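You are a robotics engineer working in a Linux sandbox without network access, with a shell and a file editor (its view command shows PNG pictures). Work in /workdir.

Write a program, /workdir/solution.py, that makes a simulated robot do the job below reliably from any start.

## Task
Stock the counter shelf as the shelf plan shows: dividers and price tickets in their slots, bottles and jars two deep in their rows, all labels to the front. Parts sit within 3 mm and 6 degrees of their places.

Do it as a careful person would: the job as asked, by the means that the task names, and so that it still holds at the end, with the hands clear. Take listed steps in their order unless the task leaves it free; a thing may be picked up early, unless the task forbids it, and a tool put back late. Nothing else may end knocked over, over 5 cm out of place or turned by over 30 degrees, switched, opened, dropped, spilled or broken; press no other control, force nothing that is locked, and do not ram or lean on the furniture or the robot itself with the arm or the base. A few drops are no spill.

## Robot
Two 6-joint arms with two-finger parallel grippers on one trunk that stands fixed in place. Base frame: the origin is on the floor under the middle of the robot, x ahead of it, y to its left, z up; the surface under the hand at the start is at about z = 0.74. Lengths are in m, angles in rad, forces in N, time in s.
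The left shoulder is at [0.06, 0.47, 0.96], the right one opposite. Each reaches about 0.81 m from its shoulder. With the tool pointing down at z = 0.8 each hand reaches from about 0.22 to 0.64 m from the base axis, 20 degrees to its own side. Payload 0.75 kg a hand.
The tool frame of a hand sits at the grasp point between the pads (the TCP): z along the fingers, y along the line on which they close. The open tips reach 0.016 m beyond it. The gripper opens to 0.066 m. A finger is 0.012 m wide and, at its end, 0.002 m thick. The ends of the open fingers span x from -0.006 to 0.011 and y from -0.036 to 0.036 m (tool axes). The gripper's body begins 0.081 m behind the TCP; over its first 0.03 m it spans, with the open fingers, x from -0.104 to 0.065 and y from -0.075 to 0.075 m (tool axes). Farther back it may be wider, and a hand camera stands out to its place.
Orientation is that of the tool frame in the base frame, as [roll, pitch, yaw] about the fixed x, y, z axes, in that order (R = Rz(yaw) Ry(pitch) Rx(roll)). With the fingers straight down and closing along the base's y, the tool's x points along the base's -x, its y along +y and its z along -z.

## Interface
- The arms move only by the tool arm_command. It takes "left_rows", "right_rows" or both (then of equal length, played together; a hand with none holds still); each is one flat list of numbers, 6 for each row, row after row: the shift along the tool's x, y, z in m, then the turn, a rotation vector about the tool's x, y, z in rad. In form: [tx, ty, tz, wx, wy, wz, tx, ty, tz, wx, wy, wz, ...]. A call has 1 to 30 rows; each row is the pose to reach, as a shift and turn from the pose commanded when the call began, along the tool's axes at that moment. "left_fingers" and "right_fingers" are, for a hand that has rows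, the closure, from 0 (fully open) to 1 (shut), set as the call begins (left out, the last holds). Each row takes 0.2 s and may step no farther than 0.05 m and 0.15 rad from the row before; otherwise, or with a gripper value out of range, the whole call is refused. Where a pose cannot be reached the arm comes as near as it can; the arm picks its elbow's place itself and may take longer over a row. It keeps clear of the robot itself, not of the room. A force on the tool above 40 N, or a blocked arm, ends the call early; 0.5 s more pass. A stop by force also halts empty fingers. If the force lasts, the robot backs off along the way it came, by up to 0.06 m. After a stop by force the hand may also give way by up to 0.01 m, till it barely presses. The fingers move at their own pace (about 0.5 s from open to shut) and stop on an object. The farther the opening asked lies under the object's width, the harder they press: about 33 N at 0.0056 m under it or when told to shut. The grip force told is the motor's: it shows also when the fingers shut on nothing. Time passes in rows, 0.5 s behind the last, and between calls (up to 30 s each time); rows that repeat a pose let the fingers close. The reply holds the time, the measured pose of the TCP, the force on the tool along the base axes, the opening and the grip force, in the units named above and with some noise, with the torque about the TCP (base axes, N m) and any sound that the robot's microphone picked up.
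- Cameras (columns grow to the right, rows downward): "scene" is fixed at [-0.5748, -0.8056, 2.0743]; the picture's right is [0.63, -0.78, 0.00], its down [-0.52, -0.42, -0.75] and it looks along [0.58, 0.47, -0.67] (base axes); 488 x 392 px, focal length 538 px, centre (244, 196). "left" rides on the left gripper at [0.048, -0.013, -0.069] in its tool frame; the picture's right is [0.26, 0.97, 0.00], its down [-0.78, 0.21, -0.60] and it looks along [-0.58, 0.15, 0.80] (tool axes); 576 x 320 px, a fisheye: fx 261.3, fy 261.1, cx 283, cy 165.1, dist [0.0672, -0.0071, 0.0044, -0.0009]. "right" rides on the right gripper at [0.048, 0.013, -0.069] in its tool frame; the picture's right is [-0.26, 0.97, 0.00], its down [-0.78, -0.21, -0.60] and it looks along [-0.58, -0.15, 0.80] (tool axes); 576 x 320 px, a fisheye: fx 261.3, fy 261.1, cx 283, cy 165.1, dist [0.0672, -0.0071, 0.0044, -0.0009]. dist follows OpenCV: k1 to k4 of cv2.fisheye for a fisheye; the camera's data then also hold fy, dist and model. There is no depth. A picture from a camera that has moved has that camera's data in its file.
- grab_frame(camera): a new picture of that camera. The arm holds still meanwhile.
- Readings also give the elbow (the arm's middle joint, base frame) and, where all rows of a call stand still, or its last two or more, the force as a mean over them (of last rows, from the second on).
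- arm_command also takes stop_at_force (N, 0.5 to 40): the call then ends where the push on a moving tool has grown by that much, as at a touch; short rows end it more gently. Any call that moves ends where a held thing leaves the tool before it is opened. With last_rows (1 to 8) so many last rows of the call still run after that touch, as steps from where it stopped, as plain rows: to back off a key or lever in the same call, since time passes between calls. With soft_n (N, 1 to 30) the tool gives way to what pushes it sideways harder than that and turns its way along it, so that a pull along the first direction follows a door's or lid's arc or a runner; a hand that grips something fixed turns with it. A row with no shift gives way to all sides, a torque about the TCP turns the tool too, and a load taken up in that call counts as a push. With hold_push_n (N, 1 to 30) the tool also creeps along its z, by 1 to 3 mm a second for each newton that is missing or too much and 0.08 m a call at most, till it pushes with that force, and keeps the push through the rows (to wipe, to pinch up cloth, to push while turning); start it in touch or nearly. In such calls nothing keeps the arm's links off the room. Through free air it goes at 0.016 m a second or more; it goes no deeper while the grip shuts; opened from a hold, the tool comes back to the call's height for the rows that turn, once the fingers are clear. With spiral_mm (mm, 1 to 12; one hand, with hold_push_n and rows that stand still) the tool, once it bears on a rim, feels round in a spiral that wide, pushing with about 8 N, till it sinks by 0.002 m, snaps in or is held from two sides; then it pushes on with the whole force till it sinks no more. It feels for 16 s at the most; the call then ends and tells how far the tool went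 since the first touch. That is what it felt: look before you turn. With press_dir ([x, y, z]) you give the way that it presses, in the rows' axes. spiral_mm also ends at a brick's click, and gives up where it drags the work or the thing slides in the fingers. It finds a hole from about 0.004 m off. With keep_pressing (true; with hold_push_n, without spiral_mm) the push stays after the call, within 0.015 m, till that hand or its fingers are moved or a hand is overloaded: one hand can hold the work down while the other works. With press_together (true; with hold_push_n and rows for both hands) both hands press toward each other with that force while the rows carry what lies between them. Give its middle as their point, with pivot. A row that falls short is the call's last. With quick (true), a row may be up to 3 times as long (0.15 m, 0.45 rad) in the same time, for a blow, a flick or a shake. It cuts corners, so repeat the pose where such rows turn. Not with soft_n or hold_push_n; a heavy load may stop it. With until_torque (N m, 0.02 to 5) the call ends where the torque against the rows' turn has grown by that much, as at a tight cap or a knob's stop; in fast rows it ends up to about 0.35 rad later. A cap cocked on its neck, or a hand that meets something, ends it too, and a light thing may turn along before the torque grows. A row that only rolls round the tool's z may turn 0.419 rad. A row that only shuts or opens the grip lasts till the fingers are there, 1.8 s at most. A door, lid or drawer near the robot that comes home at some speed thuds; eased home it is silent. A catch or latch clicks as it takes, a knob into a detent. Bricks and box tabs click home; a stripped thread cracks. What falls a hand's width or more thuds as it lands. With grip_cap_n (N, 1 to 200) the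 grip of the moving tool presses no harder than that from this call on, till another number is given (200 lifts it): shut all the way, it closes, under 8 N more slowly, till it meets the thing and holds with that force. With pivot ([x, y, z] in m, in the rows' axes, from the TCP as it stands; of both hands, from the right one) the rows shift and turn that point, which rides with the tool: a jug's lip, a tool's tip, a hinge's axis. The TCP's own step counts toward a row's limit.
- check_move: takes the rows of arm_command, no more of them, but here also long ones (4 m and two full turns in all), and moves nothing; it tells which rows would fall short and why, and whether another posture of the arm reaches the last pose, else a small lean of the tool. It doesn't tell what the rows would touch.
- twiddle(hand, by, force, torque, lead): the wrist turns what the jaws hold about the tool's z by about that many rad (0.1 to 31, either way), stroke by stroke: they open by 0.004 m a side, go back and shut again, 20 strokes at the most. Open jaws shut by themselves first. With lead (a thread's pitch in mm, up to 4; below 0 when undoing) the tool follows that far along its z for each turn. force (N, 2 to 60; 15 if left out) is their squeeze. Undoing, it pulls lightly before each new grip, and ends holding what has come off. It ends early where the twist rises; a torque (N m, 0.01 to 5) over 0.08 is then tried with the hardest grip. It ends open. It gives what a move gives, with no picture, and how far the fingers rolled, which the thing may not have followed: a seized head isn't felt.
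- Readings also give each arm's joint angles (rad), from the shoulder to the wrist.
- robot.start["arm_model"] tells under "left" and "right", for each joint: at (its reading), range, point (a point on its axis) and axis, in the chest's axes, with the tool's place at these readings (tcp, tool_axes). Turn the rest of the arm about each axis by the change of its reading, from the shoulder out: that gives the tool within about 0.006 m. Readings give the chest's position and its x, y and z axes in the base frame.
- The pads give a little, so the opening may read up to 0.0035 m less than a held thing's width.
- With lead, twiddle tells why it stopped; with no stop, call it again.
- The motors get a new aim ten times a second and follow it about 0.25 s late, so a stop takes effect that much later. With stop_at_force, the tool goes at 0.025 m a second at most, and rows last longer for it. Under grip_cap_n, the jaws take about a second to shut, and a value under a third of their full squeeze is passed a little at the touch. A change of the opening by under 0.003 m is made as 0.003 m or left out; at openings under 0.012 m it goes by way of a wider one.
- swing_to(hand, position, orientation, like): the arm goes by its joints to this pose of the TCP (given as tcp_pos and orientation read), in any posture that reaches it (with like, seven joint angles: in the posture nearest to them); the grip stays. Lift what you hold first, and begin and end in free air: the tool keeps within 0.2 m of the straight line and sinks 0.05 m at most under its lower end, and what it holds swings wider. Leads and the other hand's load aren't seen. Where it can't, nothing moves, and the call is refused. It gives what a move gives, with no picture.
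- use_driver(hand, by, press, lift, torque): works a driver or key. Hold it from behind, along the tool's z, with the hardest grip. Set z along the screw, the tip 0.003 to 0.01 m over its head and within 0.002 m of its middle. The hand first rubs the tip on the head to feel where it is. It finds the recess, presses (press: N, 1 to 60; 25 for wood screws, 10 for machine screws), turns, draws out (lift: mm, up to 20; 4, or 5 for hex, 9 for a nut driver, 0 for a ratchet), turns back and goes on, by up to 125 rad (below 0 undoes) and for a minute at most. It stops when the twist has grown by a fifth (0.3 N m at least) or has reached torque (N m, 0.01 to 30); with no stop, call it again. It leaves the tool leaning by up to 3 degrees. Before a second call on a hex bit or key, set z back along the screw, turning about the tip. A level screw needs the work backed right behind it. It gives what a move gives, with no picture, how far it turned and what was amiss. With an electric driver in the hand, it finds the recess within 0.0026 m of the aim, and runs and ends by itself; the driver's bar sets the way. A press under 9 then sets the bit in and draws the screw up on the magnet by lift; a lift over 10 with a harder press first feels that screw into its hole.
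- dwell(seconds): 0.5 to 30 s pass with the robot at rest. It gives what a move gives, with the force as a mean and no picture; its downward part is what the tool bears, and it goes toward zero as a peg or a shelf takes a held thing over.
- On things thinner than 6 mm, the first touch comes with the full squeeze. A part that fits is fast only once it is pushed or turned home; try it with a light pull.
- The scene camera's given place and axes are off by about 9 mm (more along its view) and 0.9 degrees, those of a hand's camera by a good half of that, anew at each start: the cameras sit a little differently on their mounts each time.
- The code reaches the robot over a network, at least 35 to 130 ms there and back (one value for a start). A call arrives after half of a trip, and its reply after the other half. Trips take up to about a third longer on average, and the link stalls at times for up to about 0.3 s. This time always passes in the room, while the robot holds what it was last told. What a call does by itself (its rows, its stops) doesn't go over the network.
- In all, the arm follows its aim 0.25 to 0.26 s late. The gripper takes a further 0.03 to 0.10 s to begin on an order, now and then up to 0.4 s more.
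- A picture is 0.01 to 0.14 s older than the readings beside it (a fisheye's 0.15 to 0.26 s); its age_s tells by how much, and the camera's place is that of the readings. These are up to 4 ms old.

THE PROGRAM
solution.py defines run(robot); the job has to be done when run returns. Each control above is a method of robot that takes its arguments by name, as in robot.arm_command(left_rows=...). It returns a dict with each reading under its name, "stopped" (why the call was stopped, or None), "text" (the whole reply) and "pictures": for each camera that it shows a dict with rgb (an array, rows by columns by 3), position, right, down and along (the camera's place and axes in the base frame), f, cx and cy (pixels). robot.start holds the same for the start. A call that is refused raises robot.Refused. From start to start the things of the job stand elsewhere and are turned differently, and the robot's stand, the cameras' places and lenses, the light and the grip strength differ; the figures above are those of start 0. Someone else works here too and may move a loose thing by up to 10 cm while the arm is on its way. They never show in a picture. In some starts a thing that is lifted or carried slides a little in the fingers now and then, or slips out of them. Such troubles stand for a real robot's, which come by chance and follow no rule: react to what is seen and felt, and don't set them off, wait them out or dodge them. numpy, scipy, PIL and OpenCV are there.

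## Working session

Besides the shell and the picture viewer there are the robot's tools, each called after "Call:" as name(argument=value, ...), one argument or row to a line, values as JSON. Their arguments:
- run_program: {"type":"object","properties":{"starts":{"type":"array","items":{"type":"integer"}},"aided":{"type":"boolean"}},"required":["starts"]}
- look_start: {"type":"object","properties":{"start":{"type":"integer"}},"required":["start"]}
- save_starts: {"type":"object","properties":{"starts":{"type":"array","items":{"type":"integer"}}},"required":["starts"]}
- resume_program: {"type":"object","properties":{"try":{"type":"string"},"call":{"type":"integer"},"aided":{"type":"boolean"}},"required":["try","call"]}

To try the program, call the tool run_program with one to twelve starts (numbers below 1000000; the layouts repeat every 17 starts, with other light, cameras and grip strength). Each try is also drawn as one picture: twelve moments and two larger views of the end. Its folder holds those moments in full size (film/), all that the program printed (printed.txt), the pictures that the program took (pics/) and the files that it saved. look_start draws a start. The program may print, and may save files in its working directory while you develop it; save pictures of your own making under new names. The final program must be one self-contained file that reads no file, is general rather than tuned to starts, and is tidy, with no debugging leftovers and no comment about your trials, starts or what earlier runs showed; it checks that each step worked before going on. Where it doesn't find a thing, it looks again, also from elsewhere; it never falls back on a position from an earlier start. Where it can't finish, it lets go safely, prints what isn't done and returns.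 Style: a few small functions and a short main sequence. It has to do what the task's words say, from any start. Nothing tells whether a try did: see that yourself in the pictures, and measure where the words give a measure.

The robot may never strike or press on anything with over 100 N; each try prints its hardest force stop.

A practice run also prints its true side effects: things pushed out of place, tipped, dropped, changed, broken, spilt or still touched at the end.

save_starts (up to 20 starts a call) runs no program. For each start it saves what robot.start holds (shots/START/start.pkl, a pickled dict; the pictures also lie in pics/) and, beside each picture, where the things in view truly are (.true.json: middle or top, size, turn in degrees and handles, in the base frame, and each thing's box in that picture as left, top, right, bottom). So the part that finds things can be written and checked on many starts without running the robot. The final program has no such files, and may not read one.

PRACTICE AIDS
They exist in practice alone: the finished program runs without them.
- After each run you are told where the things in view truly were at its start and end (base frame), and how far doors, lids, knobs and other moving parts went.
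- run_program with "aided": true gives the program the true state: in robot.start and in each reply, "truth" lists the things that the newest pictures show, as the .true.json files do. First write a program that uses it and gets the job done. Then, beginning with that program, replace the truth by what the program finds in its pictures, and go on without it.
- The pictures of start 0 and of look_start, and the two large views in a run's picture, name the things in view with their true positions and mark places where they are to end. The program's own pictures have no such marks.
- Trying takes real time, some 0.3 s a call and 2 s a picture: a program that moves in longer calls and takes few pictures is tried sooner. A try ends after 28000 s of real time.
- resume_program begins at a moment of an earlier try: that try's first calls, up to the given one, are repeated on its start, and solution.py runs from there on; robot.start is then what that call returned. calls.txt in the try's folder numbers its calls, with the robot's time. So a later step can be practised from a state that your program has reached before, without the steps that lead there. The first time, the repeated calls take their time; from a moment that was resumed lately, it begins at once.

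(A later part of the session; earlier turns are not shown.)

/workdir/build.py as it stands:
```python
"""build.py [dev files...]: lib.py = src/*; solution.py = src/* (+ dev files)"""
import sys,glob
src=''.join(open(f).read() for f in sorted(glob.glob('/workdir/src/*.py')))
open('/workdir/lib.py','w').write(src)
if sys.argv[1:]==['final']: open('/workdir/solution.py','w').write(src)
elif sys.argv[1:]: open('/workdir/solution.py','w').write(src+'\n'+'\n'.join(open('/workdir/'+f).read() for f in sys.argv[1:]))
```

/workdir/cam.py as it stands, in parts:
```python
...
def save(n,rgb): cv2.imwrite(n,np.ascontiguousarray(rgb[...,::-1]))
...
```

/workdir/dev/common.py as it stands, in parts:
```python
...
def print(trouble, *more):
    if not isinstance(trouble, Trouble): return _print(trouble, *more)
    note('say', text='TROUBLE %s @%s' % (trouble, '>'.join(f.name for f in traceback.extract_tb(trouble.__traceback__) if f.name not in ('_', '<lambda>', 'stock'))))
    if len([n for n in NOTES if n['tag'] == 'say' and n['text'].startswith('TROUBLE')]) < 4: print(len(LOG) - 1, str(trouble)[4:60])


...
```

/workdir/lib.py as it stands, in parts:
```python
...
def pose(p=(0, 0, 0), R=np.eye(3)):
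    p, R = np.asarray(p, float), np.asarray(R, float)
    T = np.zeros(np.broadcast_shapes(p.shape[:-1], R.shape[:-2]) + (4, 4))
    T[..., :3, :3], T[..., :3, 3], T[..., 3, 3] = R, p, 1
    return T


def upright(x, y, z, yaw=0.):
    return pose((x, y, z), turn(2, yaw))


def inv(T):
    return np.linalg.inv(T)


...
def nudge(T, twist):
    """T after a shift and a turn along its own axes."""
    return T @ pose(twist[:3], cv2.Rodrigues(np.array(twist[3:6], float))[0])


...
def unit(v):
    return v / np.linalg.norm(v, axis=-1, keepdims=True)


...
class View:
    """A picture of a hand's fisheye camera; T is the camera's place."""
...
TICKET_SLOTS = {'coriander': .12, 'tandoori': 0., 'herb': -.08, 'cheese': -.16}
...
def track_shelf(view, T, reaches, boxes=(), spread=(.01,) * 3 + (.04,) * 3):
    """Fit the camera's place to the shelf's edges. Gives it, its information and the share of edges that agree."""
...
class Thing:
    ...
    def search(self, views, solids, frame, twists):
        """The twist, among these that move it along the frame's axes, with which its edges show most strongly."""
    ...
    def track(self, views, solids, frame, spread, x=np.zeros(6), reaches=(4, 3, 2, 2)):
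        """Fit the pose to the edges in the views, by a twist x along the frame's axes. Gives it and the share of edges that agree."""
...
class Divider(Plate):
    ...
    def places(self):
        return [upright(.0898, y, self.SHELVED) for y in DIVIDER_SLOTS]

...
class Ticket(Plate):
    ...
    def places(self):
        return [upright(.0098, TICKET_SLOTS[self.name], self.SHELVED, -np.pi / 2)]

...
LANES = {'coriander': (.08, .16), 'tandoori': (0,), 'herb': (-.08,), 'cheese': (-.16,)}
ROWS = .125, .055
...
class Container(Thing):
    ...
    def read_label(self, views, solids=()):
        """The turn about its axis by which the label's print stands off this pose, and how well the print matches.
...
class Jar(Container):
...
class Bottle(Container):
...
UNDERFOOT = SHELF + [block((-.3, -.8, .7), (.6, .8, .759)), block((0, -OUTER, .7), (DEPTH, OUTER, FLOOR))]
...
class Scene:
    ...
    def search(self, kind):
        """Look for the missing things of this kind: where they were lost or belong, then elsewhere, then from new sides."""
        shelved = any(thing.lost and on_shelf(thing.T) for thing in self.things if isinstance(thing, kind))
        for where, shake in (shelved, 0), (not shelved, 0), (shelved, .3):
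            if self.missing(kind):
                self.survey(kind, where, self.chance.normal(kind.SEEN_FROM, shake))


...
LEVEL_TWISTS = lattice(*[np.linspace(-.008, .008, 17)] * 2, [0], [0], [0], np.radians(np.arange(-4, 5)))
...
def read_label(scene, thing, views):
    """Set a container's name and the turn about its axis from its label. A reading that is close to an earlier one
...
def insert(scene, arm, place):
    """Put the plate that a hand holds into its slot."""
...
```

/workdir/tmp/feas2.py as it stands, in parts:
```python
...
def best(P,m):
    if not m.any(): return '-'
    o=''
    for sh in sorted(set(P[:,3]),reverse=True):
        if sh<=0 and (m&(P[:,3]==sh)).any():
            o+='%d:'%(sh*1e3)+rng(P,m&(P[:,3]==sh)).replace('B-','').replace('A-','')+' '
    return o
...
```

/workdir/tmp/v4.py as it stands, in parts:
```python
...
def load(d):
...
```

View /workdir/tmp/a.png

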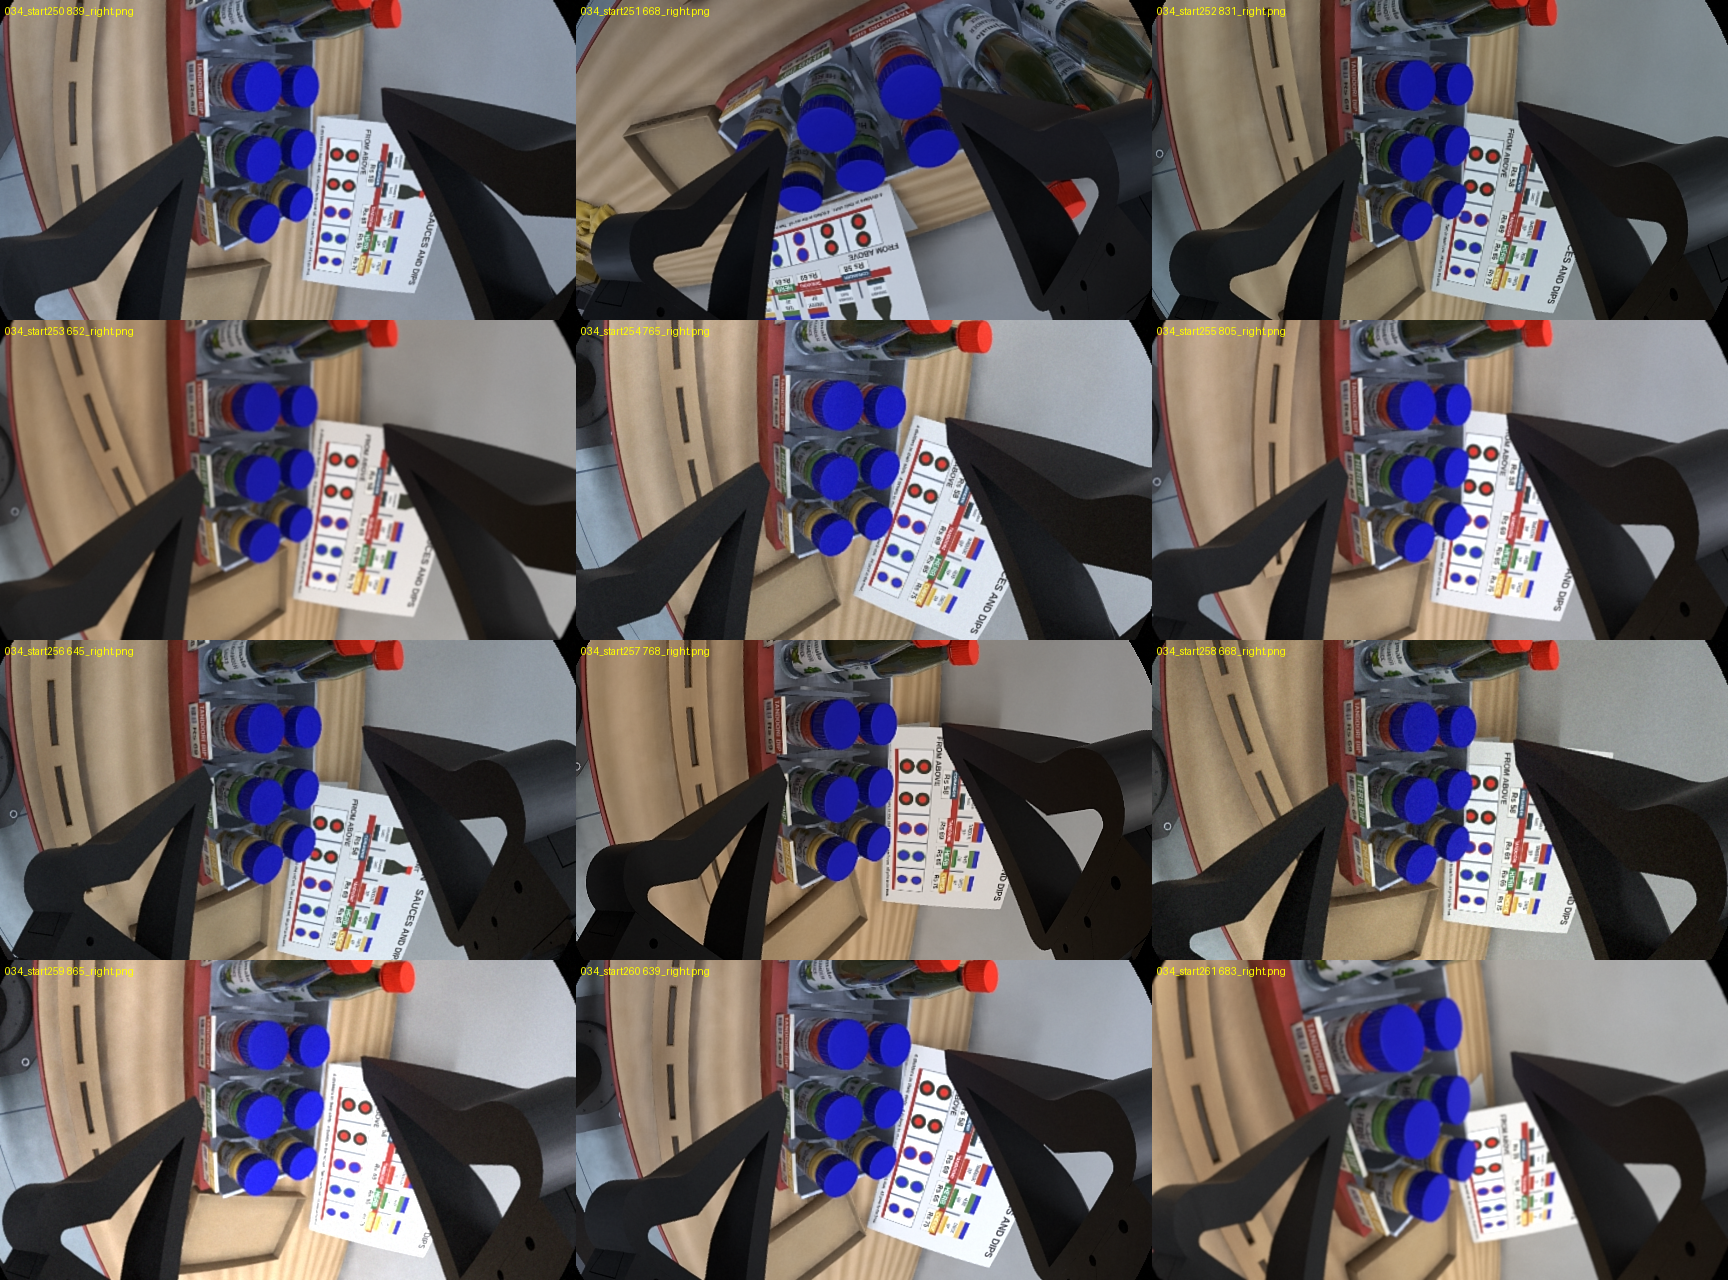

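```bash
cd /workdir && cat src/b_view.py && sed -n 1,110p src/d_shelf.py
```

```text
# ---------------------------------------------------------------- pictures

# A finger in the tool frame, y from its pad: two convex parts, and the corners of its outline.
FINGER_PARTS = [np.array([[9.2, 0, 16], [-1.1, 0, 16], [-26, 6, -60], [-26, 24, -60], [21.5, 25.5, -42], [21, 3, -40]]) / 1000,
                np.array([[x, y, z] for x, z in [(0, -70), (0, -40), (22, -40), (28, -47), (29, -56), (27, -70)] for y in (3, 25)]) / 1000]
FINGER_OUTLINE = np.array([[16.3, 15.6, -20], [9, .06, 16], [-1.18, -.11, 15.64], [-16.35, 3.78, -30]]) / 1000


def both_fingers(points, opening):
    return [(points + Y * opening / 2) * (1, side, 1) for side in (1, -1)]


class View:
    """A picture of a hand's fisheye camera; T is the camera's place."""

    def __init__(self, picture, arm):
        self.rgb = picture['rgb'].astype(np.float32)
        self.focal = np.array([picture['f'], picture['fy']])
        self.centre = np.array([picture['cx'], picture['cy']]) - .5
        self.lens = np.r_[np.array(picture['dist'])[::-1], 1]
        self.q, self.opening, self.screens = arm.q, arm.opening, arm.other.solids()
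        self.locate(arm)

    def locate(self, arm):
        """Take the camera's place and the fingers' shadow from the arm's present calibration."""
        self.mount, self.T = arm.mount, arm.tool(self.q) @ arm.mount
        mask = np.zeros(self.rgb.shape[:2], np.uint8)
        t = np.linspace(0, 1, 9)[:, None, None, None]
        for part in FINGER_PARTS:
            for V in both_fingers(part, self.opening):
                uv = self.project((V[:, None] * t + V * (1 - t)).reshape(-1, 3), self.mount)
                cv2.fillConvexPoly(mask, cv2.convexHull(np.int32(uv.clip(-900, 1500))), 1)
        v, u = np.indices(mask.shape)
        mask[np.hypot(u - self.centre[0], v - self.centre[1]) > 298] = 1
        mask[[0, -1]] = mask[:, [0, -1]] = 1
        self.free = np.float32(cv2.dilate(mask, np.ones((7, 7))) == 0)
        self.brightness = np.percentile(self.rgb[self.free > 0].mean(1), 60)

    def project(self, points, T=None):
        T = self.T if T is None else T
        P = (np.asarray(points, float) - T[:3, 3]) @ T[:3, :3]
        r = np.hypot(P[..., 0], P[..., 1]) + 1e-12
        angle = np.minimum(np.arctan2(r, P[..., 2]), 1.5)
        return P[..., :2] * (angle * np.polyval(self.lens, angle ** 2) / r)[..., None] * self.focal + self.centre

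    def from_above(self, middle, span, z):
        """The level z round a point as a map with a pixel to the millimetre: red, green, blue, and whether it shows."""
        steps = np.arange(int(span * 2000)) / 1000 - span
        grid = lattice(steps + middle[1], steps + middle[0], [z])[:, [1, 0, 2]]
        return sample(np.dstack([self.rgb, self.free]), self.project(grid)).reshape(len(steps), -1, 4)

    def sees(self, uv):
        return sample(self.free, uv) > .99

    def shows(self, points, solids):
        return self.sees(self.project(points)) & ~hidden(self.T[:3, 3], points, [*solids, *self.screens])


def sample(image, uv):
    uv = np.asarray(uv, np.float32)
    flat = uv.reshape(-1, 2)
    padded = np.concatenate([flat, np.zeros((1024 - len(flat) % 1024, 2), np.float32)]).reshape(-1, 1024, 2)
    out = cv2.remap(image, padded, None, cv2.INTER_LINEAR)
    return out.reshape((-1,) + image.shape[2:])[:len(flat)].reshape(uv.shape[:-1] + image.shape[2:])


def edge(a, b, count, inward=(0, 0, 0), colour=(0, 0, 0)):
    """Rows of point, direction, inward direction and the step in colour that is met on going inward."""
    a, b = np.array(a, float), np.array(b, float)
    t = (np.arange(count)[:, None] + .5) / count
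    return np.c_[a + t * (b - a), np.tile(np.r_[unit(b - a), inward, colour], (count, 1))]


def edge_normals(view, edges, T):
    """Pixels of the edge points and the inward normals there, for a camera at T."""
    uv = view.project(edges[:, :3], T)
    normal = unit(view.project(edges[:, :3] + 1e-3 * edges[:, 3:6], T) - uv + 1e-9)[:, ::-1] * (1, -1)
    inward = ((view.project(edges[:, :3] + 1e-3 * edges[:, 6:9], T) - uv) * normal).sum(1)
    return uv, normal * np.where(inward < 0, -1, 1)[:, None]


def strips(image, uv, normal, reach):
    """The picture along each normal in half pixels, averaged a little along the edge."""
    steps = np.arange(-reach - 2, reach + 2.01, .5)
    along = normal[:, None, None, ::-1] * (1, -1) * np.array([-1.5, 0, 1.5])[:, None, None]
    values = sample(image, uv[:, None, None] + steps[:, None] * normal[:, None, None] + along).mean(1)
    return steps, gaussian_filter1d(values, 1.2, axis=1)


def strongest(steps, slope, reach):
    """Place and height of each row's best peak within reach; the height is 0 where there is none."""
    slope = np.where(abs(steps) <= reach + .5, slope, -1e9)
    k = np.argmax(slope * np.exp(-.15 * (steps / reach) ** 2), 1)
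    a, b, c = (slope[np.arange(len(k)), k + i] for i in (-1, 0, 1))
    peak = (np.minimum(a, c) > -1e8) & (b >= np.maximum(a, c))
    return steps[k] + .25 * peak * (a - c) / np.minimum(a - 2 * b + c, -1e-6), b * peak


def edge_slopes(view, edges, uv, normal, reach):
    """The step in colour along each normal: of the kind that the edge names, or of any kind if it names none."""
    steps, values = strips(view.rgb, uv, normal, reach)
    slope = 2 * np.gradient(values, axis=1)
    named = np.einsum('nsc,nc->ns', slope, edges[:, 9:12])
    return steps, np.where(edges[:, 9:12].any(1)[:, None], named, np.linalg.norm(slope, axis=2) / 1.7)


def find_edges(view, edges, T, reach):
    """Seek each edge point along its normal. Gives the pixels found, the normals and the edges' strength."""
    uv, normal = edge_normals(view, edges, T)
    offset, strength = strongest(*edge_slopes(view, edges, uv, normal, reach), reach)
    return uv + offset[:, None] * normal, normal, strength


# ---------------------------------------------------------------- the shelf, and calibration on it

COUNTER, FLOOR, RAIL_TOP, SIDE_TOP, BACK_TOP = .740, .770, .782, .815, .8395
RAIL, DEPTH, INNER, OUTER = .020, .160, .200, .206
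DIVIDER_SLOTS = (.12, .04, -.04, -.12)
TICKET_SLOTS = {'coriander': .12, 'tandoori': 0., 'herb': -.08, 'cheese': -.16}
WALLS = [block((DEPTH, -OUTER, COUNTER), (DEPTH + .006, OUTER, BACK_TOP)),
         *(block((RAIL, INNER * side, COUNTER), (DEPTH, OUTER * side, SIDE_TOP)) for side in (1, -1))]
SHELF = WALLS + [block((0, -OUTER, COUNTER), (RAIL, OUTER, RAIL_TOP - .001))]
REDDER, LESS_RED, DARKER, LIGHTER, ANY = (0, -.6, -.4), (1, 0, 0), (-.4, -.3, -.3), (.4, .3, .3), (0, 0, 0)


def slot_edges(eye, middle, half, counts, colour):
    out = []
    for axis in (0, 1):
        for sign in (1, -1):
            normal = np.eye(3)[axis] * sign
            along = np.eye(3)[1 - axis] * half[1 - axis] * (.9 if counts[axis] > 2 else .5)
            p = np.array(middle) + normal * half[axis] - Z * .00045
            if (eye - p) @ normal > eye[2] - p[2]:
                p += .00045 * (normal + Z)
            out.append(edge(p - along, p + along, counts[axis], -normal, colour))
    return out


def shelf_edges(eye):
    """The shelf's edges that show well from this place."""
    out = [edge((DEPTH, -INNER, FLOOR), (DEPTH, INNER, FLOOR), 40, -X, LIGHTER),
           edge((DEPTH, -OUTER, BACK_TOP), (DEPTH, OUTER, BACK_TOP), 30, -Z, DARKER)]
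    if not -.01 < eye[0] < 0:
        out.append(edge((0, -OUTER, RAIL_TOP), (0, OUTER, RAIL_TOP), 40, X, LESS_RED if eye[0] < 0 else REDDER))
    if not RAIL < eye[0] < 2 * RAIL:
        out.append(edge((RAIL, -OUTER, RAIL_TOP), (RAIL, OUTER, RAIL_TOP), 40, -X, REDDER if eye[0] < RAIL else LESS_RED))
    if not 0 < eye[0] < RAIL:
        x, z = (0, COUNTER + .001) if eye[0] < 0 else (RAIL, FLOOR)
        out.append(edge((x, -OUTER, z), (x, OUTER, z), 30, Z, REDDER))
    for s in (1, -1):
        within = s * eye[1] < OUTER
        out.append(edge((.002, s * OUTER, RAIL_TOP), (RAIL - .002, s * OUTER, RAIL_TOP), 4, -s * Y, REDDER if within else LESS_RED))
        out.append(edge((2 * RAIL, s * INNER, FLOOR), (DEPTH - .005, s * INNER, FLOOR), 8, -s * Y, LIGHTER))
        if within and eye[0] < -.02:
            out.append(edge((0, s * OUTER, COUNTER + .005), (0, s * OUTER, RAIL_TOP - .003), 4, -s * Y, REDDER))
        if s * eye[1] < INNER - .02:
            out.append(edge((RAIL + .005, s * INNER, SIDE_TOP), (DEPTH - .005, s * INNER, SIDE_TOP), 8, -Z, DARKER))
    for y in DIVIDER_SLOTS:
        out += slot_edges(eye, (.0898, y, FLOOR), (.0622, .0025), (1, 12), DARKER)
    for y in TICKET_SLOTS.values():
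        out += slot_edges(eye, (.0098, y, RAIL_TOP), (.003, .0308), (7, 2), (-1, 0, 0))
    return np.vstack(out)


def seek_shelf(view, span, step):
    """The camera's place after a search for the red rail, the pale floor and the slots, within span of the guess."""
    r, g, b = cv2.split(cv2.GaussianBlur(view.rgb, (0, 0), 1.5) + 8)
    red, pale = np.float32((r > 1.7 * g) & (r > 1.6 * b)), np.float32((b > 1.05 * r) & (b > 110) & (b < 1.5 * r))
    lines = cv2.morphologyEx(np.log(g), cv2.MORPH_BLACKHAT, np.ones((11, 11))).clip(0, .3) / .3
    lines = cv2.GaussianBlur(lines * cv2.dilate(pale, np.ones((9, 9))), (0, 0), 2)
    clues = [(lattice((.003, .017), np.linspace(-.2, .2, 21), [RAIL_TOP]), 4 * red - 2),
             (lattice(np.arange(.035, .16, .03), np.linspace(-.19, .19, 14), [FLOOR]), pale - .5),
             (lattice(np.arange(.035, .15, .02), DIVIDER_SLOTS, [FLOOR]), 4 * lines),
             (lattice((.005, .015), (-.22, -.215, .215, .22), [RAIL_TOP]), -2 * red)]
    shifts = lattice(np.arange(-span, span, step), np.arange(-span, span, step), [0])
    yaws = np.radians(np.arange(-4, 4.1, 2) if span < .1 else np.arange(-12, 12.1, 3))
    score = np.array([sum(sample(image * view.free, view.project(P @ turn(2, yaw).T + shifts[:, None])).sum(1)
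                          for P, image in clues) for yaw in yaws])
    i, k = np.unravel_index(score.argmax(), score.shape)
    return inv(upright(*shifts[k], yaws[i])) @ view.T


def track_shelf(view, T, reaches, boxes=(), spread=(.01,) * 3 + (.04,) * 3):
    """Fit the camera's place to the shelf's edges. Gives it, its information and the share of edges that agree."""
    guess, x = T, None
    for reach in reaches:
        edges = shelf_edges(T[:3, 3])
        edges = edges[view.sees(view.project(edges[:, :3], T)) & ~hidden(T[:3, 3], edges[:, :3], SHELF + list(boxes))]
        uv, normal, strength = find_edges(view, edges, T, reach)
        good = (strength > 3) & view.sees(uv)
        x, H, r = solve(lambda x: ((view.project(edges[good, :3], nudge(guess, x)) - uv[good]) * normal[good]).sum(1) * 4 / reach, spread, x)
        T = nudge(guess, x)
    return T, H, (abs(r) < 2).sum() / max(len(edges), 60)


def fit_mount(arm, views):
    """The camera's place on the hand, from the open fingers' outline in the mean of some pictures."""
    view = views[0]
    grey = np.mean([v.rgb for v in views], (0, 3), np.float32)
    edges = np.vstack([part for a, b, c, d in both_fingers(FINGER_OUTLINE, view.opening)
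                       for part in (edge(a, a + .95 * (b - a), 16, X), edge((3 * b + c) / 4, (b + 3 * c) / 4, 4, Z),
                                    edge(c + .06 * (d - c), d, 16, -X))])
    edges[:, 6:9] = np.cross(edges[:, 3:6], edges[:, :3] - arm.mount[:3, 3]) * np.sign(-edges[:, 1:2])
    uv, normal = edge_normals(view, edges, arm.mount)
    shifts = lattice(*[np.arange(-.016, .0161, .001)] * 3)
    tries = view.project(edges[:, :3] - shifts[:, None], arm.mount)
    light = np.log(cv2.GaussianBlur(grey, (0, 0), 1.5) + 15)
    score = np.minimum(sample(light, tries + 2.5 * normal) - sample(light, tries - 2.5 * normal), .6).mean(1)
    x = np.r_[shifts[score.argmax()] @ arm.mount[:3, :3], 0, 0, 0]
    for reach in (6, 4, 3, 2):
        uv, normal = edge_normals(view, edges, nudge(arm.mount, x))
        steps, values = strips(grey, uv, normal, reach)
        offset, strength = strongest(steps, np.gradient(values, axis=1), reach)
        uv, good = uv + offset[:, None] * normal, strength > 2
        x, H, r = solve(lambda x: ((view.project(edges[good, :3], nudge(arm.mount, x)) - uv[good]) * normal[good]).sum(1) * 2,
                        [.005] * 6, x, outlier=reach / 2)
    if (abs(r) < 2).sum() < 40:
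        raise Trouble(f'the {arm.name} camera does not show its fingers')
    return nudge(arm.mount, x), H


def whitening(information, floor):
    """The matrix that puts an error in units of its spread, given a fit's information and a further covariance."""
```

```bash
cd /workdir && cat src/c_arm.py; cat runs/034_start255/pics/805_right.json
```

```text
# ---------------------------------------------------------------- an arm

OPEN, PAD, ELBOW_ROOM, SHOULDER_TORQUE = .066, np.array([.004, 0, .011]), .014, 15
# Balls (x, y, z, radius) in the tool frame: along a finger's two ridges and its knuckle, and in the left hand's body.
FINGER_BALLS = np.array([(x, 1 + .22 * d, 15 - d, 1.5 + .2 * d) for d in (0, 3, 7, 12, 18, 25, 34, 45, 58)
                         for x in (8, -.14 * d)] + [(17, 14, -53, 13), (10, 14, -70, 14), (-13, 14, -62, 14)]) / 1000
HAND_BALLS = np.array([(0, y, -102, 26) for y in (-54, -27, 0, 27, 54)] + [(52, -13, -82, 15), (36, -13, -95, 13)]
                      + [(-80, y, -118, 27) for y in (-14, 14)] + [(-48, 0, -125, 26), (0, 0, -150, 42), (0, 0, -200, 45)]) / 1000
# The trunk in the base frame: its bar, and the two shoulders on it.
TRUNK = [block((-.3, -.62, 0), (.177, .62, .84))] + [solid for side in (1, -1) for solid in (
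    block((-.1, .4 * side, 0), (.162, .54 * side, .9)), column(.08, -.2, .06, pose(shoulder(side))))]


def hand_balls(opening, side):
    return (np.vstack([*both_fingers(FINGER_BALLS[:, :3], opening), HAND_BALLS[:, :3] * (1, side, 1)]),
            np.r_[FINGER_BALLS[:, 3], FINGER_BALLS[:, 3], HAND_BALLS[:, 3]])


def comfort(q):
    """How far joint angles keep from their limits, a straight elbow and a straight wrist; -1 out of reach."""
    margins = np.concatenate([q - LIMITS[0] - .08, LIMITS[1] - q - (.08, .04, .08, .08, .08, .08), (q[..., 2:3] - ELBOW_BEND - .18) * .45, q[..., 4:5] - .18], -1)
    return np.nan_to_num(margins.min(-1), nan=-1)


def reached(path):
    if np.isnan(path).any():
        raise Trouble('an arm does not reach that far')
    return path


def smooth(path):
    ease = comfort(path)
    return ease.min() > min(-.07, ease[0] - .05) and abs(np.diff(path, axis=0)).max() < .3


class Arm:
    """One arm with its calibration. q is what the motors read, T the true place of the tool, hold the load's place in it."""

    def __init__(self, robot, name):
        self.robot, self.name, self.side = robot, name, 1 if name == 'left' else -1
        self.base, self.offset = upright(-.48, 0, 0), np.zeros(6)
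        along, right = unit(np.array([-.577, .153 * self.side, .802])), np.array([.256 * self.side, .967, 0])
        right = unit(right - along * (right @ along))
        self.mount = pose((.048, -.013 * self.side, -.0695), np.c_[right, np.cross(along, right), along])
        self.heading, self.bias = np.ones(6), np.zeros(6)
        self.other = self.load = self.hold = self.open_view = None
        self.stopped = self.adrift = False
        self.read(robot.start)
        self.command = self.target = self.q

    def read(self, reply):
        """Take the readings; the finer reading of the TCP smooths the encoders' steps."""
        q = np.delete(reply[self.name + '_joint angles'], 2)
        at = np.array(reply[self.name + '_tcp_pos'])
        self.q = q + solve(lambda d: (links(self.side, q + d)[2][:3, 3] - at) / .00015, [.0006] * 6, rounds=1, outlier=1e3)[0]
        self.opening = reply[self.name + '_opening']
        if self.load:
            self.load.T = self.T @ self.hold

    def order(self, control, **arguments):
        """Call one of the robot's controls, and take the readings of both arms, since one that rests still creeps."""
        try:
            reply = control(**arguments)
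        except self.robot.Refused as refusal:
            raise Trouble(f'the {self.name} arm refuses to move: {refusal}')
        self.other.read(reply)
        self.read(reply)
        return reply

    def tool(self, q):
        return self.base @ links(self.side, q + self.offset)[2]

    @property
    def T(self):
        return self.tool(self.q)

    @property
    def shoulder(self):
        return apply(self.base, shoulder(self.side))

    def home(self, R=None):
        """The posture with the hand before its shoulder, pointing down or with these axes."""
        T = self.base @ pose((.24, .47 * self.side, 1.06), aim(0, 0))
        return self.joints(T if R is None else pose(T[:3, 3], R))

    def joints(self, T):
        return inverse_kinematics(self.side, inv(self.base) @ T) - self.offset

    def drawn_in(self, T, stretch=.595):
        """Tool poses moved level toward the shoulder as far as it takes to bring them within reach."""
        w = T[..., :3, 3] - HAND * T[..., :3, 2] - self.shoulder
        out = np.hypot(w[..., 0], w[..., 1])
        too_far = np.maximum(out - np.sqrt(np.maximum(stretch ** 2 - w[..., 2] ** 2, 0)), 0)
        return shifted(T, -w * (1, 1, 0) * (too_far / out)[..., None])

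    def raised(self, T, height):
        """Joint angles for a tool pose, with only the shoulder lifted by this height."""
        return self.joints(T) - np.eye(6)[1] * height / np.hypot(*(T[:2, 3] - self.shoulder[:2]))

    def balls(self, q, opening):
        """Middles and radii of balls that fill the forearm, the fingers and the hand."""
        elbow, _, tool = (self.base @ T for T in links(self.side, q + self.offset))
        forearm = apply(elbow, np.outer(np.linspace(.05, FOREARM, 7), Z))
        local, radii = hand_balls(opening, self.side)
        return np.concatenate([forearm, apply(tool, local)], -2), np.r_[[.04] * 7, radii]

    def solids(self, q=None, opening=None, room=0):
        balls = self.balls(self.q if q is None else q, self.opening if opening is None else opening)
        return [ball(middle, radius + room) for middle, radius in zip(*balls)]

    def clearance(self, q, opening, solids, load=None):
        """The room between the arm and the solids or the trunk. The load's pose is given in the tool frame."""
        solids = [*solids, *((self.base @ T, half, radius) for T, half, radius in TRUNK)]
        room = gap(*self.balls(q, opening), solids)
        for points in map(skin, load.solids() if load else ()):
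            room = np.minimum(room, gap(apply(self.tool(q), points), np.zeros(len(points)), solids))
        return room

    def overload(self, q, load):
        """By how much the torque on the shoulder passes what it can lift, in N m; it can still hold and lower more."""
        reaches = [np.linalg.norm(T[..., :2, 3] - shoulder(self.side)[:2], axis=-1) for T in links(self.side, q)]
        return 10.8 * reaches[0] + 13.7 * reaches[1] + (5.9 + load.WEIGHT) * reaches[2] - SHOULDER_TORQUE

    def spared(self, path, load):
        """A path on which an overloaded shoulder never has to rise. The load goes the same way, but the hand swings round it,
        so that the elbow lifts."""
        if not load or not load.HEAVY:
            return path
        lean = np.maximum.accumulate(np.where(self.overload(path, load) > 0, path[:, 1], -np.inf))
        spare, path = path[:, 1] < lean, path.copy()
        if spare.any():
            T, lean = self.tool(path[spare]), lean[spare] + self.offset[1] + ELBOW_BEND
            axis, wrist = (T @ load.T)[:, :3, 3] - self.shoulder, T[:, :3, 3] - HAND * T[:, :3, 2] - self.shoulder
            out = UPPER_ARM * np.sin(lean) + np.sqrt((FOREARM ** 2 - (wrist[:, 2] - UPPER_ARM * np.cos(lean)) ** 2).clip(0))
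            far, lever = axis[:, :2] @ (1, 1j), (axis - wrist)[:, :2] @ (1, 1j)
            angle = np.arccos(((abs(far) ** 2 + abs(lever) ** 2 - out ** 2) / (2 * abs(far * lever))).clip(-1, 1))
            now, pivot = np.angle(lever / far), pose(axis + self.shoulder)
            path[spare] = self.joints(pivot @ pose((0, 0, 0), turn(2, np.copysign(angle, now[0]) - now)) @ inv(pivot) @ T)
        return path

    def look(self):
        return View(self.robot.grab_frame(camera=self.name)['pictures'][self.name], self)

    def lag(self, q, heading):
        """By how much joints that move this way rest off their command, from friction and weight."""
        out = np.hypot(*(links(self.side, q)[1][:2, 3] - shoulder(self.side)[:2]))
        rising = np.array([.002, .012 + .066 * out, .016, .002, .002, .003])
        falling = np.array([-.002, .004, .001, -.001, -.002, -.003])
        torque = -jacobian(lambda q: self.tool(q)[2:3, 3], q)[1][0] * self.load.WEIGHT if self.load else 0
        return np.where(heading < 0, rising, falling) + torque * np.array([0, .008, 0, .035, .02, 0]) + self.bias

    def swing(self, q):
        """Go by the joints; from then on the pose that the robot holds as commanded is known."""
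        T = links(self.side, reached(q))[2]
        self.order(self.robot.swing_to, hand=self.name, position=T[:3, 3].tolist(), like=np.insert(q, 2, 0).tolist(),
                   orientation=Rotation.from_matrix(T[:3, :3]).as_euler('xyz').tolist())
        self.command, self.target, self.stopped, self.adrift = q, self.q, False, False

    def send(self, commands, opening=None):
        """Play joint commands as rows, putting in more rows where a step would be too long. A stop sets both arms adrift:
        what the robot then holds as commanded is known only roughly."""
        rows, options = [self.command], {}
        for q in commands:
            step = between(*links(self.side, np.array([rows[-1], q]))[2])
            count = int(max(np.linalg.norm(step[:3]) / .04, np.linalg.norm(step[3:]) / .12)) + 1
            rows += list(np.linspace(rows[-1], q, count + 1)[1:])
        if opening is not None:
            options[self.name + '_fingers'] = float(np.clip(1 - opening / OPEN, 0, 1))
        for first in range(0, len(rows) - 1, 30):
            poses = links(self.side, np.array(rows[first:first + 31]))[2]
            options[self.name + '_rows'] = between(poses[0], poses[1:]).ravel().tolist()
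            reply = self.order(self.robot.arm_command, **options)
            self.command = rows[first + len(poses) - 1]
            if reply['stopped'] or 'out of reach' in reply['text']:
                for arm in self, self.other:
                    arm.command, arm.target, arm.adrift = arm.q, arm.q, True
                self.stopped = True
                raise Trouble(f'the {self.name} arm has stopped: {reply["stopped"] or "out of reach"}')

    def grip(self, opening):
        self.send([self.command] * 2, opening)

    def steady(self):
        """Swing to the commands that keep the joints just where they rest."""
        self.swing(self.q - self.lag(self.q, np.outer((1, -1), np.ones(6))).mean(0))

    def holds(self, thing):
        return abs(self.opening - thing.GRIPPED) < .002 + .05 * thing.GRIPPED

    def in_hand(self):
        """The load, with its pose given in the tool frame."""
        return self.load and type(self.load)(self.hold)

    def follow(self, path, pressing=False):
        """Lead the joints along a path, with each command set ahead by the joint's lag. A pressing arm keeps its shoulder's weight on."""
        commands, before = [], self.target
        for q in reached(path):
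            moving = abs(q - before) > .001
            self.heading = np.where(moving, np.sign(q - before), self.heading)
            self.heading[1] = 1 if pressing else self.heading[1]
            before = np.where(moving, q, before)
            commands.append(q - self.lag(q, self.heading))
        self.target = path[-1]
        self.send(commands + commands[-1:])

    def straight(self, q, goal):
        """Joint angles along the tool's straight way from q to a pose."""
        start = self.tool(q)
        step = between(start, goal)
        t = np.linspace(0, 1, int(max(np.linalg.norm(step[:3]) / .005, np.linalg.norm(step[3:]) / .03)) + 2)[:, None]
        return self.joints(start @ pose(t * step[:3], Rotation.from_rotvec(t * step[3:]).as_matrix()))

    def paced(self, path, pace):
        """The path in rows that each move the tool by about pace, which may differ from step to step."""
        T = self.tool(reached(path))
        step = between(T[:-1], T[1:])
        size = np.max([np.linalg.norm(step[:, :3], axis=1), np.linalg.norm(step[:, 3:], axis=1) / 3, abs(np.diff(path, axis=0)).max(1) / 4], 0)
        length = np.r_[0, np.cumsum(size / pace + 1e-9)]
        at = np.linspace(0, length[-1], int(length[-1]) + 2)[1:]
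        return np.stack([np.interp(at, length, joint) for joint in path.T], 1)

    def line(self, goal, pace=.012, pressing=False):
        self.follow(self.paced(self.straight(self.target, goal), pace), pressing)

    def ease(self, q, pace):
        """Go to a posture nearby, with all joints moving evenly."""
        self.follow(self.paced(np.array([self.target, q]), pace))

    def upward(self, q, height, load):
        return self.spared(self.straight(q, self.drawn_in(shifted(self.tool(q), Z * height), .604)), load)

    def rise(self, height):
        self.follow(self.paced(self.upward(self.target, height, self.in_hand()), .005))

    def miss(self, target, point, sinking=False):
        """How far a point of the tool frame rests off its place for these joint angles. For one that is to sink further,
        the level part counts from the arc on which the shoulder lowers it."""
        now, there, lower = apply(self.tool(np.array([self.q, target, target + np.eye(6)[1] * .001])), [point])[:, 0]
        return now - there - sinking * (lower - there) * (1, 1, 0) * (now - there)[2] / (lower - there)[2]

    def settle(self, target, point, within, tries=3, sinking=False):
        """Rest with a point of the tool frame at its place for these joint angles. Joints stick, so each try starts afresh
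        from above; each may end a little farther off than the one before."""
        goal = self.tool(target)
        back = self.joints(self.drawn_in(shifted(goal, Z * .008), .604)) - target
        back[2:] = np.copysign(np.maximum(abs(back[2:]), .014), (-1, *back[3:]))
        for attempt in range(tries + 1):
            if attempt:
                self.follow([target + back * s for s in (1, 1, .7, .45, .25, .1, 0)])
            else:
                self.ease(target, .004)
            miss = self.miss(target, point, sinking)
            if np.linalg.norm(miss / within) < 1 + .07 * attempt:
                return
            if attempt and np.linalg.norm(miss) > .012:
                raise Trouble(f'the {self.name} hand is held up by something')
            self.bias = self.bias + (self.q - target).clip(-.02, .02) * (.5 if attempt < 3 else .3)

    def levelled(self, path):
        """A path with the wrist set so that what is upright at its start stays upright."""
        T = self.tool(path)
        up = T[:, :3, :3] @ T[0, 2, :3]
        swing = unit(np.cross(up, Z) + 1e-12) * np.arccos(up[:, 2:].clip(-1, 1))
        R = Rotation.from_rotvec(swing - np.linspace(0, 1, len(path))[:, None] * swing[-1]).as_matrix() @ T[:, :3, :3]
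        return self.joints(pose(T[:, :3, 3] + HAND * (R[:, :, 2] - T[:, :3, 2]), R))

    def across(self, start, goal, load):
        """The joints' even way between two postures, with a load kept level; a light one only if the wrist allows it."""
        path = np.linspace(start, goal, 40)
        level = self.levelled(path) if load else path
        return path if load and not load.HEAVY and not smooth(level) else level

    def direct_route(self, start, goal, solids, opening, load):
        """Legs of a clear way between two postures: up, back or aside, then across, and down again."""
        ends = self.tool(np.array([start, goal]))
        margins = np.minimum(self.clearance(np.array([start, goal]), opening, solids, load) - .004, .018)
        out = (ends[:, :3, 3] - self.shoulder) * (1, 1, 0)
        inward = unit(out) * np.linalg.norm(out, axis=1).min() - out
        for aside, height in lattice((0, .08 * self.side), np.arange(ends[:, 2, 3].min(), 1.25, .025)):
            for back, stretch in (0, .602), (0, .56), (0, .5), (-.07 * ends[:, :3, 2], .58), (inward, .602):
                tops = self.drawn_in(shifted(ends, np.outer(np.maximum(height - ends[:, 2, 3], 0), Z) + back + aside * Y), stretch)
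                up, down = self.straight(start, tops[0]), self.straight(goal, tops[1])[::-1]
                if smooth(up) and smooth(down):
                    path = np.vstack([up, self.across(up[-1], down[0], load), down])
                    path = self.spared(path, load) if smooth(path) else path
                    legs = np.split(path, [len(up), -len(down)])
                    needs = margins[0], .018 if np.ptp(legs[1], axis=0).max() > .06 else margins.min(), margins[1]
                    if smooth(path) and abs(path[-1] - goal).max() < .02 and all(
                            self.clearance(legs[k], opening, solids, load).min() > needs[k] for k in (1, 0, 2)):
                        return [leg for leg in legs if np.ptp(leg, axis=0).max() > .01] or [np.array([start, goal])]
        return None

    def route(self, start, goal, solids, opening=OPEN, load=None):
        """Legs of a clear way between two postures, by way of home where need be; None if there is none."""
        if np.isnan([start, goal]).any():
            return None
        legs = self.direct_route(start, goal, solids, opening, load)
        if legs:
            return legs
        home = self.home(self.tool(start)[:3, :3] if load else None)
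        legs = comfort(home) > 0 and self.direct_route(start, home, solids, opening, load)
        rest = legs and self.direct_route(home, goal, solids, opening, load)
        return legs + rest if rest else None

    def way_to(self, goal, solids):
        return self.route(self.target, goal, solids, self.opening, self.in_hand())

    def go(self, goal, solids):
        """Go to a posture by a clear way; more slowly with a load, and where there is little room."""
        legs = self.way_to(goal, solids)
        if legs is None:
            raise Trouble(f'the {self.name} arm finds no clear way')
        self.bias, rows = np.zeros(6), []
        for leg in legs:
            room = self.clearance(leg, self.opening, solids, self.in_hand())
            rows += [*self.paced(leg, np.interp(np.minimum(room[1:], room[:-1]), (.015, .04), (.007, .024) if self.load else (.014, .036))), leg[-1]]
        self.follow(rows)

    def face(self, marks, toward, reach, solids):
        """Go where the camera shows the marks past the fingers, as nearly as can be from this far off in the direction toward.
        Tells whether there is such a place."""
        choices = lattice(np.radians(np.arange(-180, 180, 12)), np.radians(np.arange(0, 111, 10)), np.radians([0, 90, 180, 270]),
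                          (-.3, -.08, .15), (.8, 1, 1.25, 1.6, 2.1))
        R = aim(*choices[:, :3].T)
        camera = R @ self.mount[:3, :3]
        back = -camera @ turn(0, -choices[:, 3])[:, :, 2:]
        eyes = np.mean(marks, 0) + back[..., 0] * reach * choices[:, 4:]
        q = self.joints(pose(eyes - R @ self.mount[:3, 3], R))
        cost = (3 * ((back[..., 0] - unit(np.array(toward, float))) ** 2).sum(1) + abs(np.log(choices[:, 4])) + .3 * abs(choices[:, 3] + .08)
                + .05 * abs(q - self.q).sum(1) + .1 * np.maximum(abs(q[:, 3]) - 1.5, 0))
        fit = np.flatnonzero(comfort(q) > 0)
        fit = fit[np.argsort(cost[fit])][:2000]
        fit = fit[self.clearance(q[fit], OPEN, solids) > .022]
        shown = self.open_view.sees(self.open_view.project((marks - eyes[fit, None]) @ camera[fit], np.eye(4)))
        screens = [solid for solid in solids if solid[1].any() and distance(marks, solid).min() > 0]
        shown &= ~hidden(eyes[fit, None], marks, screens + self.other.solids())
        for k in fit[np.argsort(cost[fit] - 3 * shown.mean(1))][:12]:
            if self.route(self.target, q[k], solids):
                if self.opening < OPEN - .003:
                    self.grip(OPEN)
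                self.go(q[k], solids)
                return True
        return False


{"position": [0.2951, -0.0239, 1.0537], "right": [0.6924, -0.0286, 0.7209], "down": [-0.2525, -0.9456, 0.205], "along": [0.6758, -0.3241, -0.662], "f": 261.3, "cx": 283.0, "cy": 165.1, "fy": 261.1, "dist": [0.0672, -0.0071, 0.0044, -0.0009], "model": "fisheye", "age_s": 0.173}
```

```bash
cd /workdir && python3 build.py >/dev/null; cp tmp/final_034.py solution.py; cat > tmp/m6.py <<'E'
"""measure all six jars from the last review pictures of finished runs"""
import sys,glob,os,json
sys.path.insert(0,'.')
from lib import *
from PIL import Image
ORI={0:(430,-25),1:(430,25),2:(430,-125),3:(430,75),4:(480,-125),5:(430,75),6:(430,25),7:(480,-75),8:(480,-25),9:(430,75),10:(530,25),11:(530,25),12:(480,-25),13:(430,-75),14:(430,-25),15:(430,75),16:(430,-75)}
class Fake:
    def __init__(s,side,T):
        along, right = unit(np.array([-.577, .153 * side, .802])), np.array([.256 * side, .967, 0])
        right = unit(right - along * (right @ along))
        s.mount = pose((.048, -.013 * side, -.0695), np.c_[right, np.cross(along, right), along])
        s.q=0; s.opening=.066; s.other=s; s.cam=T
    def solids(s): return []
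    def tool(s,q): return s.cam@inv(s.mount)
for r in sorted(glob.glob('runs/'+sys.argv[1])):
    start=int(r.split('start')[1]); o=np.array(ORI[start%17])/1000
    things=[Jar(upright(x,LANES[n][0],Jar.SHELVED,-np.pi/2),n) for n in('tandoori','herb','cheese') for x in ROWS]
    others=[Bottle(upright(x,y,Bottle.SHELVED),'coriander') for x in ROWS for y in LANES['coriander']]
    others+=[Divider(p) for p in Divider(None).places()]+[Ticket(Ticket(None,n).places()[0],n) for n in TICKET_SLOTS]
    goods=lambda but=None:[s for t in things+others if t is not but for s in t.solids()]
    ps=sorted(glob.glob(r+'/pics/*_right.png'),key=lambda f:int(os.path.basename(f).split('_')[0]))[-4:]
    views=[]
    for p in ps:
        d=json.load(open(p[:-3]+'json')); d['rgb']=np.array(Image.open(p).convert('RGB'))
        R=np.c_[d['right'],d['down'],d['along']]; u,_,vt=np.linalg.svd(R)
        T=inv(upright(*o,0))@pose(d['position'],u@vt)
        v=View(d,Fake(-1,T)); best=(0,None)
        for rx in np.radians([-6,-4,-2,0,2,4,6]):
            for ry in np.radians([-6,-4,-2,0,2,4,6]):
                T1,_,sh=track_shelf(v,nudge(T,np.r_[0,0,0,rx,ry,0]),(8,5,3,2),goods())
                if sh>best[0]: best=(sh,T1)
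        T1,_,sh=track_shelf(v,best[1],(3,2,2),goods())
        if sh>.6: v.T=T1; views.append(v)
    out=[]
    for t in things:
        put=t.T; sol=UNDERFOOT+goods(t)
        t.T,sh=t.track(views,sol,put,t.STANDING,t.search(views,sol,put,LEVEL_TWISTS*(1,1,1,1,1,0)))
        a,sc=t.read_label(views,sol)
        d=(t.T-put)[:2,3]*1000
        out.append('%s%s(%+.1f,%+.1f,%+.0f°%s)'%(t.name[0],'B' if put[0,3]>.1 else 'F',*d,np.degrees(a),'' if sc>.55 else '?'))
    print(start,len(views),' '.join(out),flush=True)
E
export OMP_NUM_THREADS=1 OPENBLAS_NUM_THREADS=1; time python3 tmp/m6.py '034_*'
```

```text
250 3 tB(+0.5,+1.5,-0°?) tF(-0.3,+1.8,+1°) hB(+0.1,+0.1,-1°) hF(+0.0,+1.6,-1°) cB(-0.2,+1.3,+4°) cF(-0.6,+0.8,-2°)
251 2 tB(+0.6,+2.3,+124°?) tF(-0.8,+2.8,-15°?) hB(-0.5,+1.4,-0°) hF(-1.3,+1.8,+1°?) cB(+0.7,+0.7,-2°?) cF(-0.8,+1.4,+8°?)
252 4 tB(-0.0,+0.5,+2°) tF(-0.7,-0.7,-0°) hB(-0.1,+1.7,-1°) hF(-0.3,+0.1,-2°) cB(+0.3,+1.6,+1°) cF(-1.1,+0.6,-1°?)
253 3 tB(+1.6,+1.4,+96°?) tF(+0.0,+0.4,+1°?) hB(-0.4,-0.4,-0°) hF(-0.5,+1.7,-3°?) cB(+0.1,+0.1,+3°) cF(-0.2,+0.9,-2°)
254 3 tB(-1.1,-0.5,+2°) tF(+0.0,-0.8,-0°) hB(+0.2,-0.5,-1°) hF(-0.6,-0.1,-1°) cB(+0.0,-0.1,+1°?) cF(-1.4,+1.7,-1°)
255 3 tB(+0.8,+2.2,+2°) tF(+0.7,+1.2,-0°?) hB(-0.2,+0.4,-0°) hF(+0.2,+0.1,-1°) cB(+1.5,+0.7,-1°) cF(-0.0,+0.1,-2°?)
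256 2 tB(+0.5,-0.7,+1°?) tF(+0.5,-1.4,+1°) hB(-0.3,+0.3,-1°) hF(-0.7,-1.8,-2°) cB(-0.2,-0.7,-0°) cF(-1.4,-0.5,-3°)
257 3 tB(+0.9,+1.4,+163°?) tF(+0.7,-1.3,-1°) hB(-1.0,-0.2,-0°) hF(-1.3,-1.2,-0°) cB(-0.3,-0.8,-1°) cF(-1.0,+1.1,-2°?)
258 2 tB(+1.2,+1.6,+1°) tF(-0.6,+1.4,+1°?) hB(-0.3,+1.0,-1°?) hF(+0.8,+1.1,-1°) cB(+1.0,+2.2,+6°) cF(+0.5,+0.2,-1°)
259 3 tB(-1.3,-1.1,+125°?) tF(+0.3,-0.6,-1°) hB(+0.2,-1.3,+152°?) hF(-0.0,+0.3,-0°) cB(+0.6,-0.5,+75°?) cF(-0.5,+0.2,-2°?)
260 3 tB(-1.3,-0.3,+1°?) tF(+0.4,-1.2,-0°) hB(-1.0,-0.3,-0°) hF(-1.0,-0.3,-1°) cB(+0.3,+0.8,+1°?) cF(-1.3,-0.4,-2°)
261 3 tB(+0.9,-0.9,-3°?) tF(-0.2,-0.1,+3°?) hB(-0.7,+0.4,+2°) hF(-0.1,+0.9,+4°) cB(-0.2,+1.0,+130°?) cF(-0.9,+0.5,-173°?)
real	1m28.054s
user	1m26.867s
sys	0m0.855s
```

```bash
cd /workdir && cat > tmp/endn.py <<'E'
import sys,glob,os
from PIL import Image, ImageDraw
ims=[]
for r in sys.argv[2:]:
    p=sorted(glob.glob('runs/'+r+'/pics/*t.png'),key=lambda f:int(os.path.basename(f).split('_')[0]))[-int(sys.argv[1]):]
    for f in p:
        im=Image.open(f).convert('RGB'); ImageDraw.Draw(im).text((5,5),r+' '+os.path.basename(f),fill=(255,255,0)); ims.append(im)
W=3;H=(len(ims)+2)//3
M=Image.new('RGB',(576*W,320*H))
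for i,im in enumerate(ims): M.paste(im,(576*(i%W),320*(i//W)))
M.save('tmp/a.png')
E
python3 tmp/endn.py 12 034_start251; cp tmp/a.png tmp/b.png; python3 tmp/endn.py 12 034_start261
```

```text
(no output)
```

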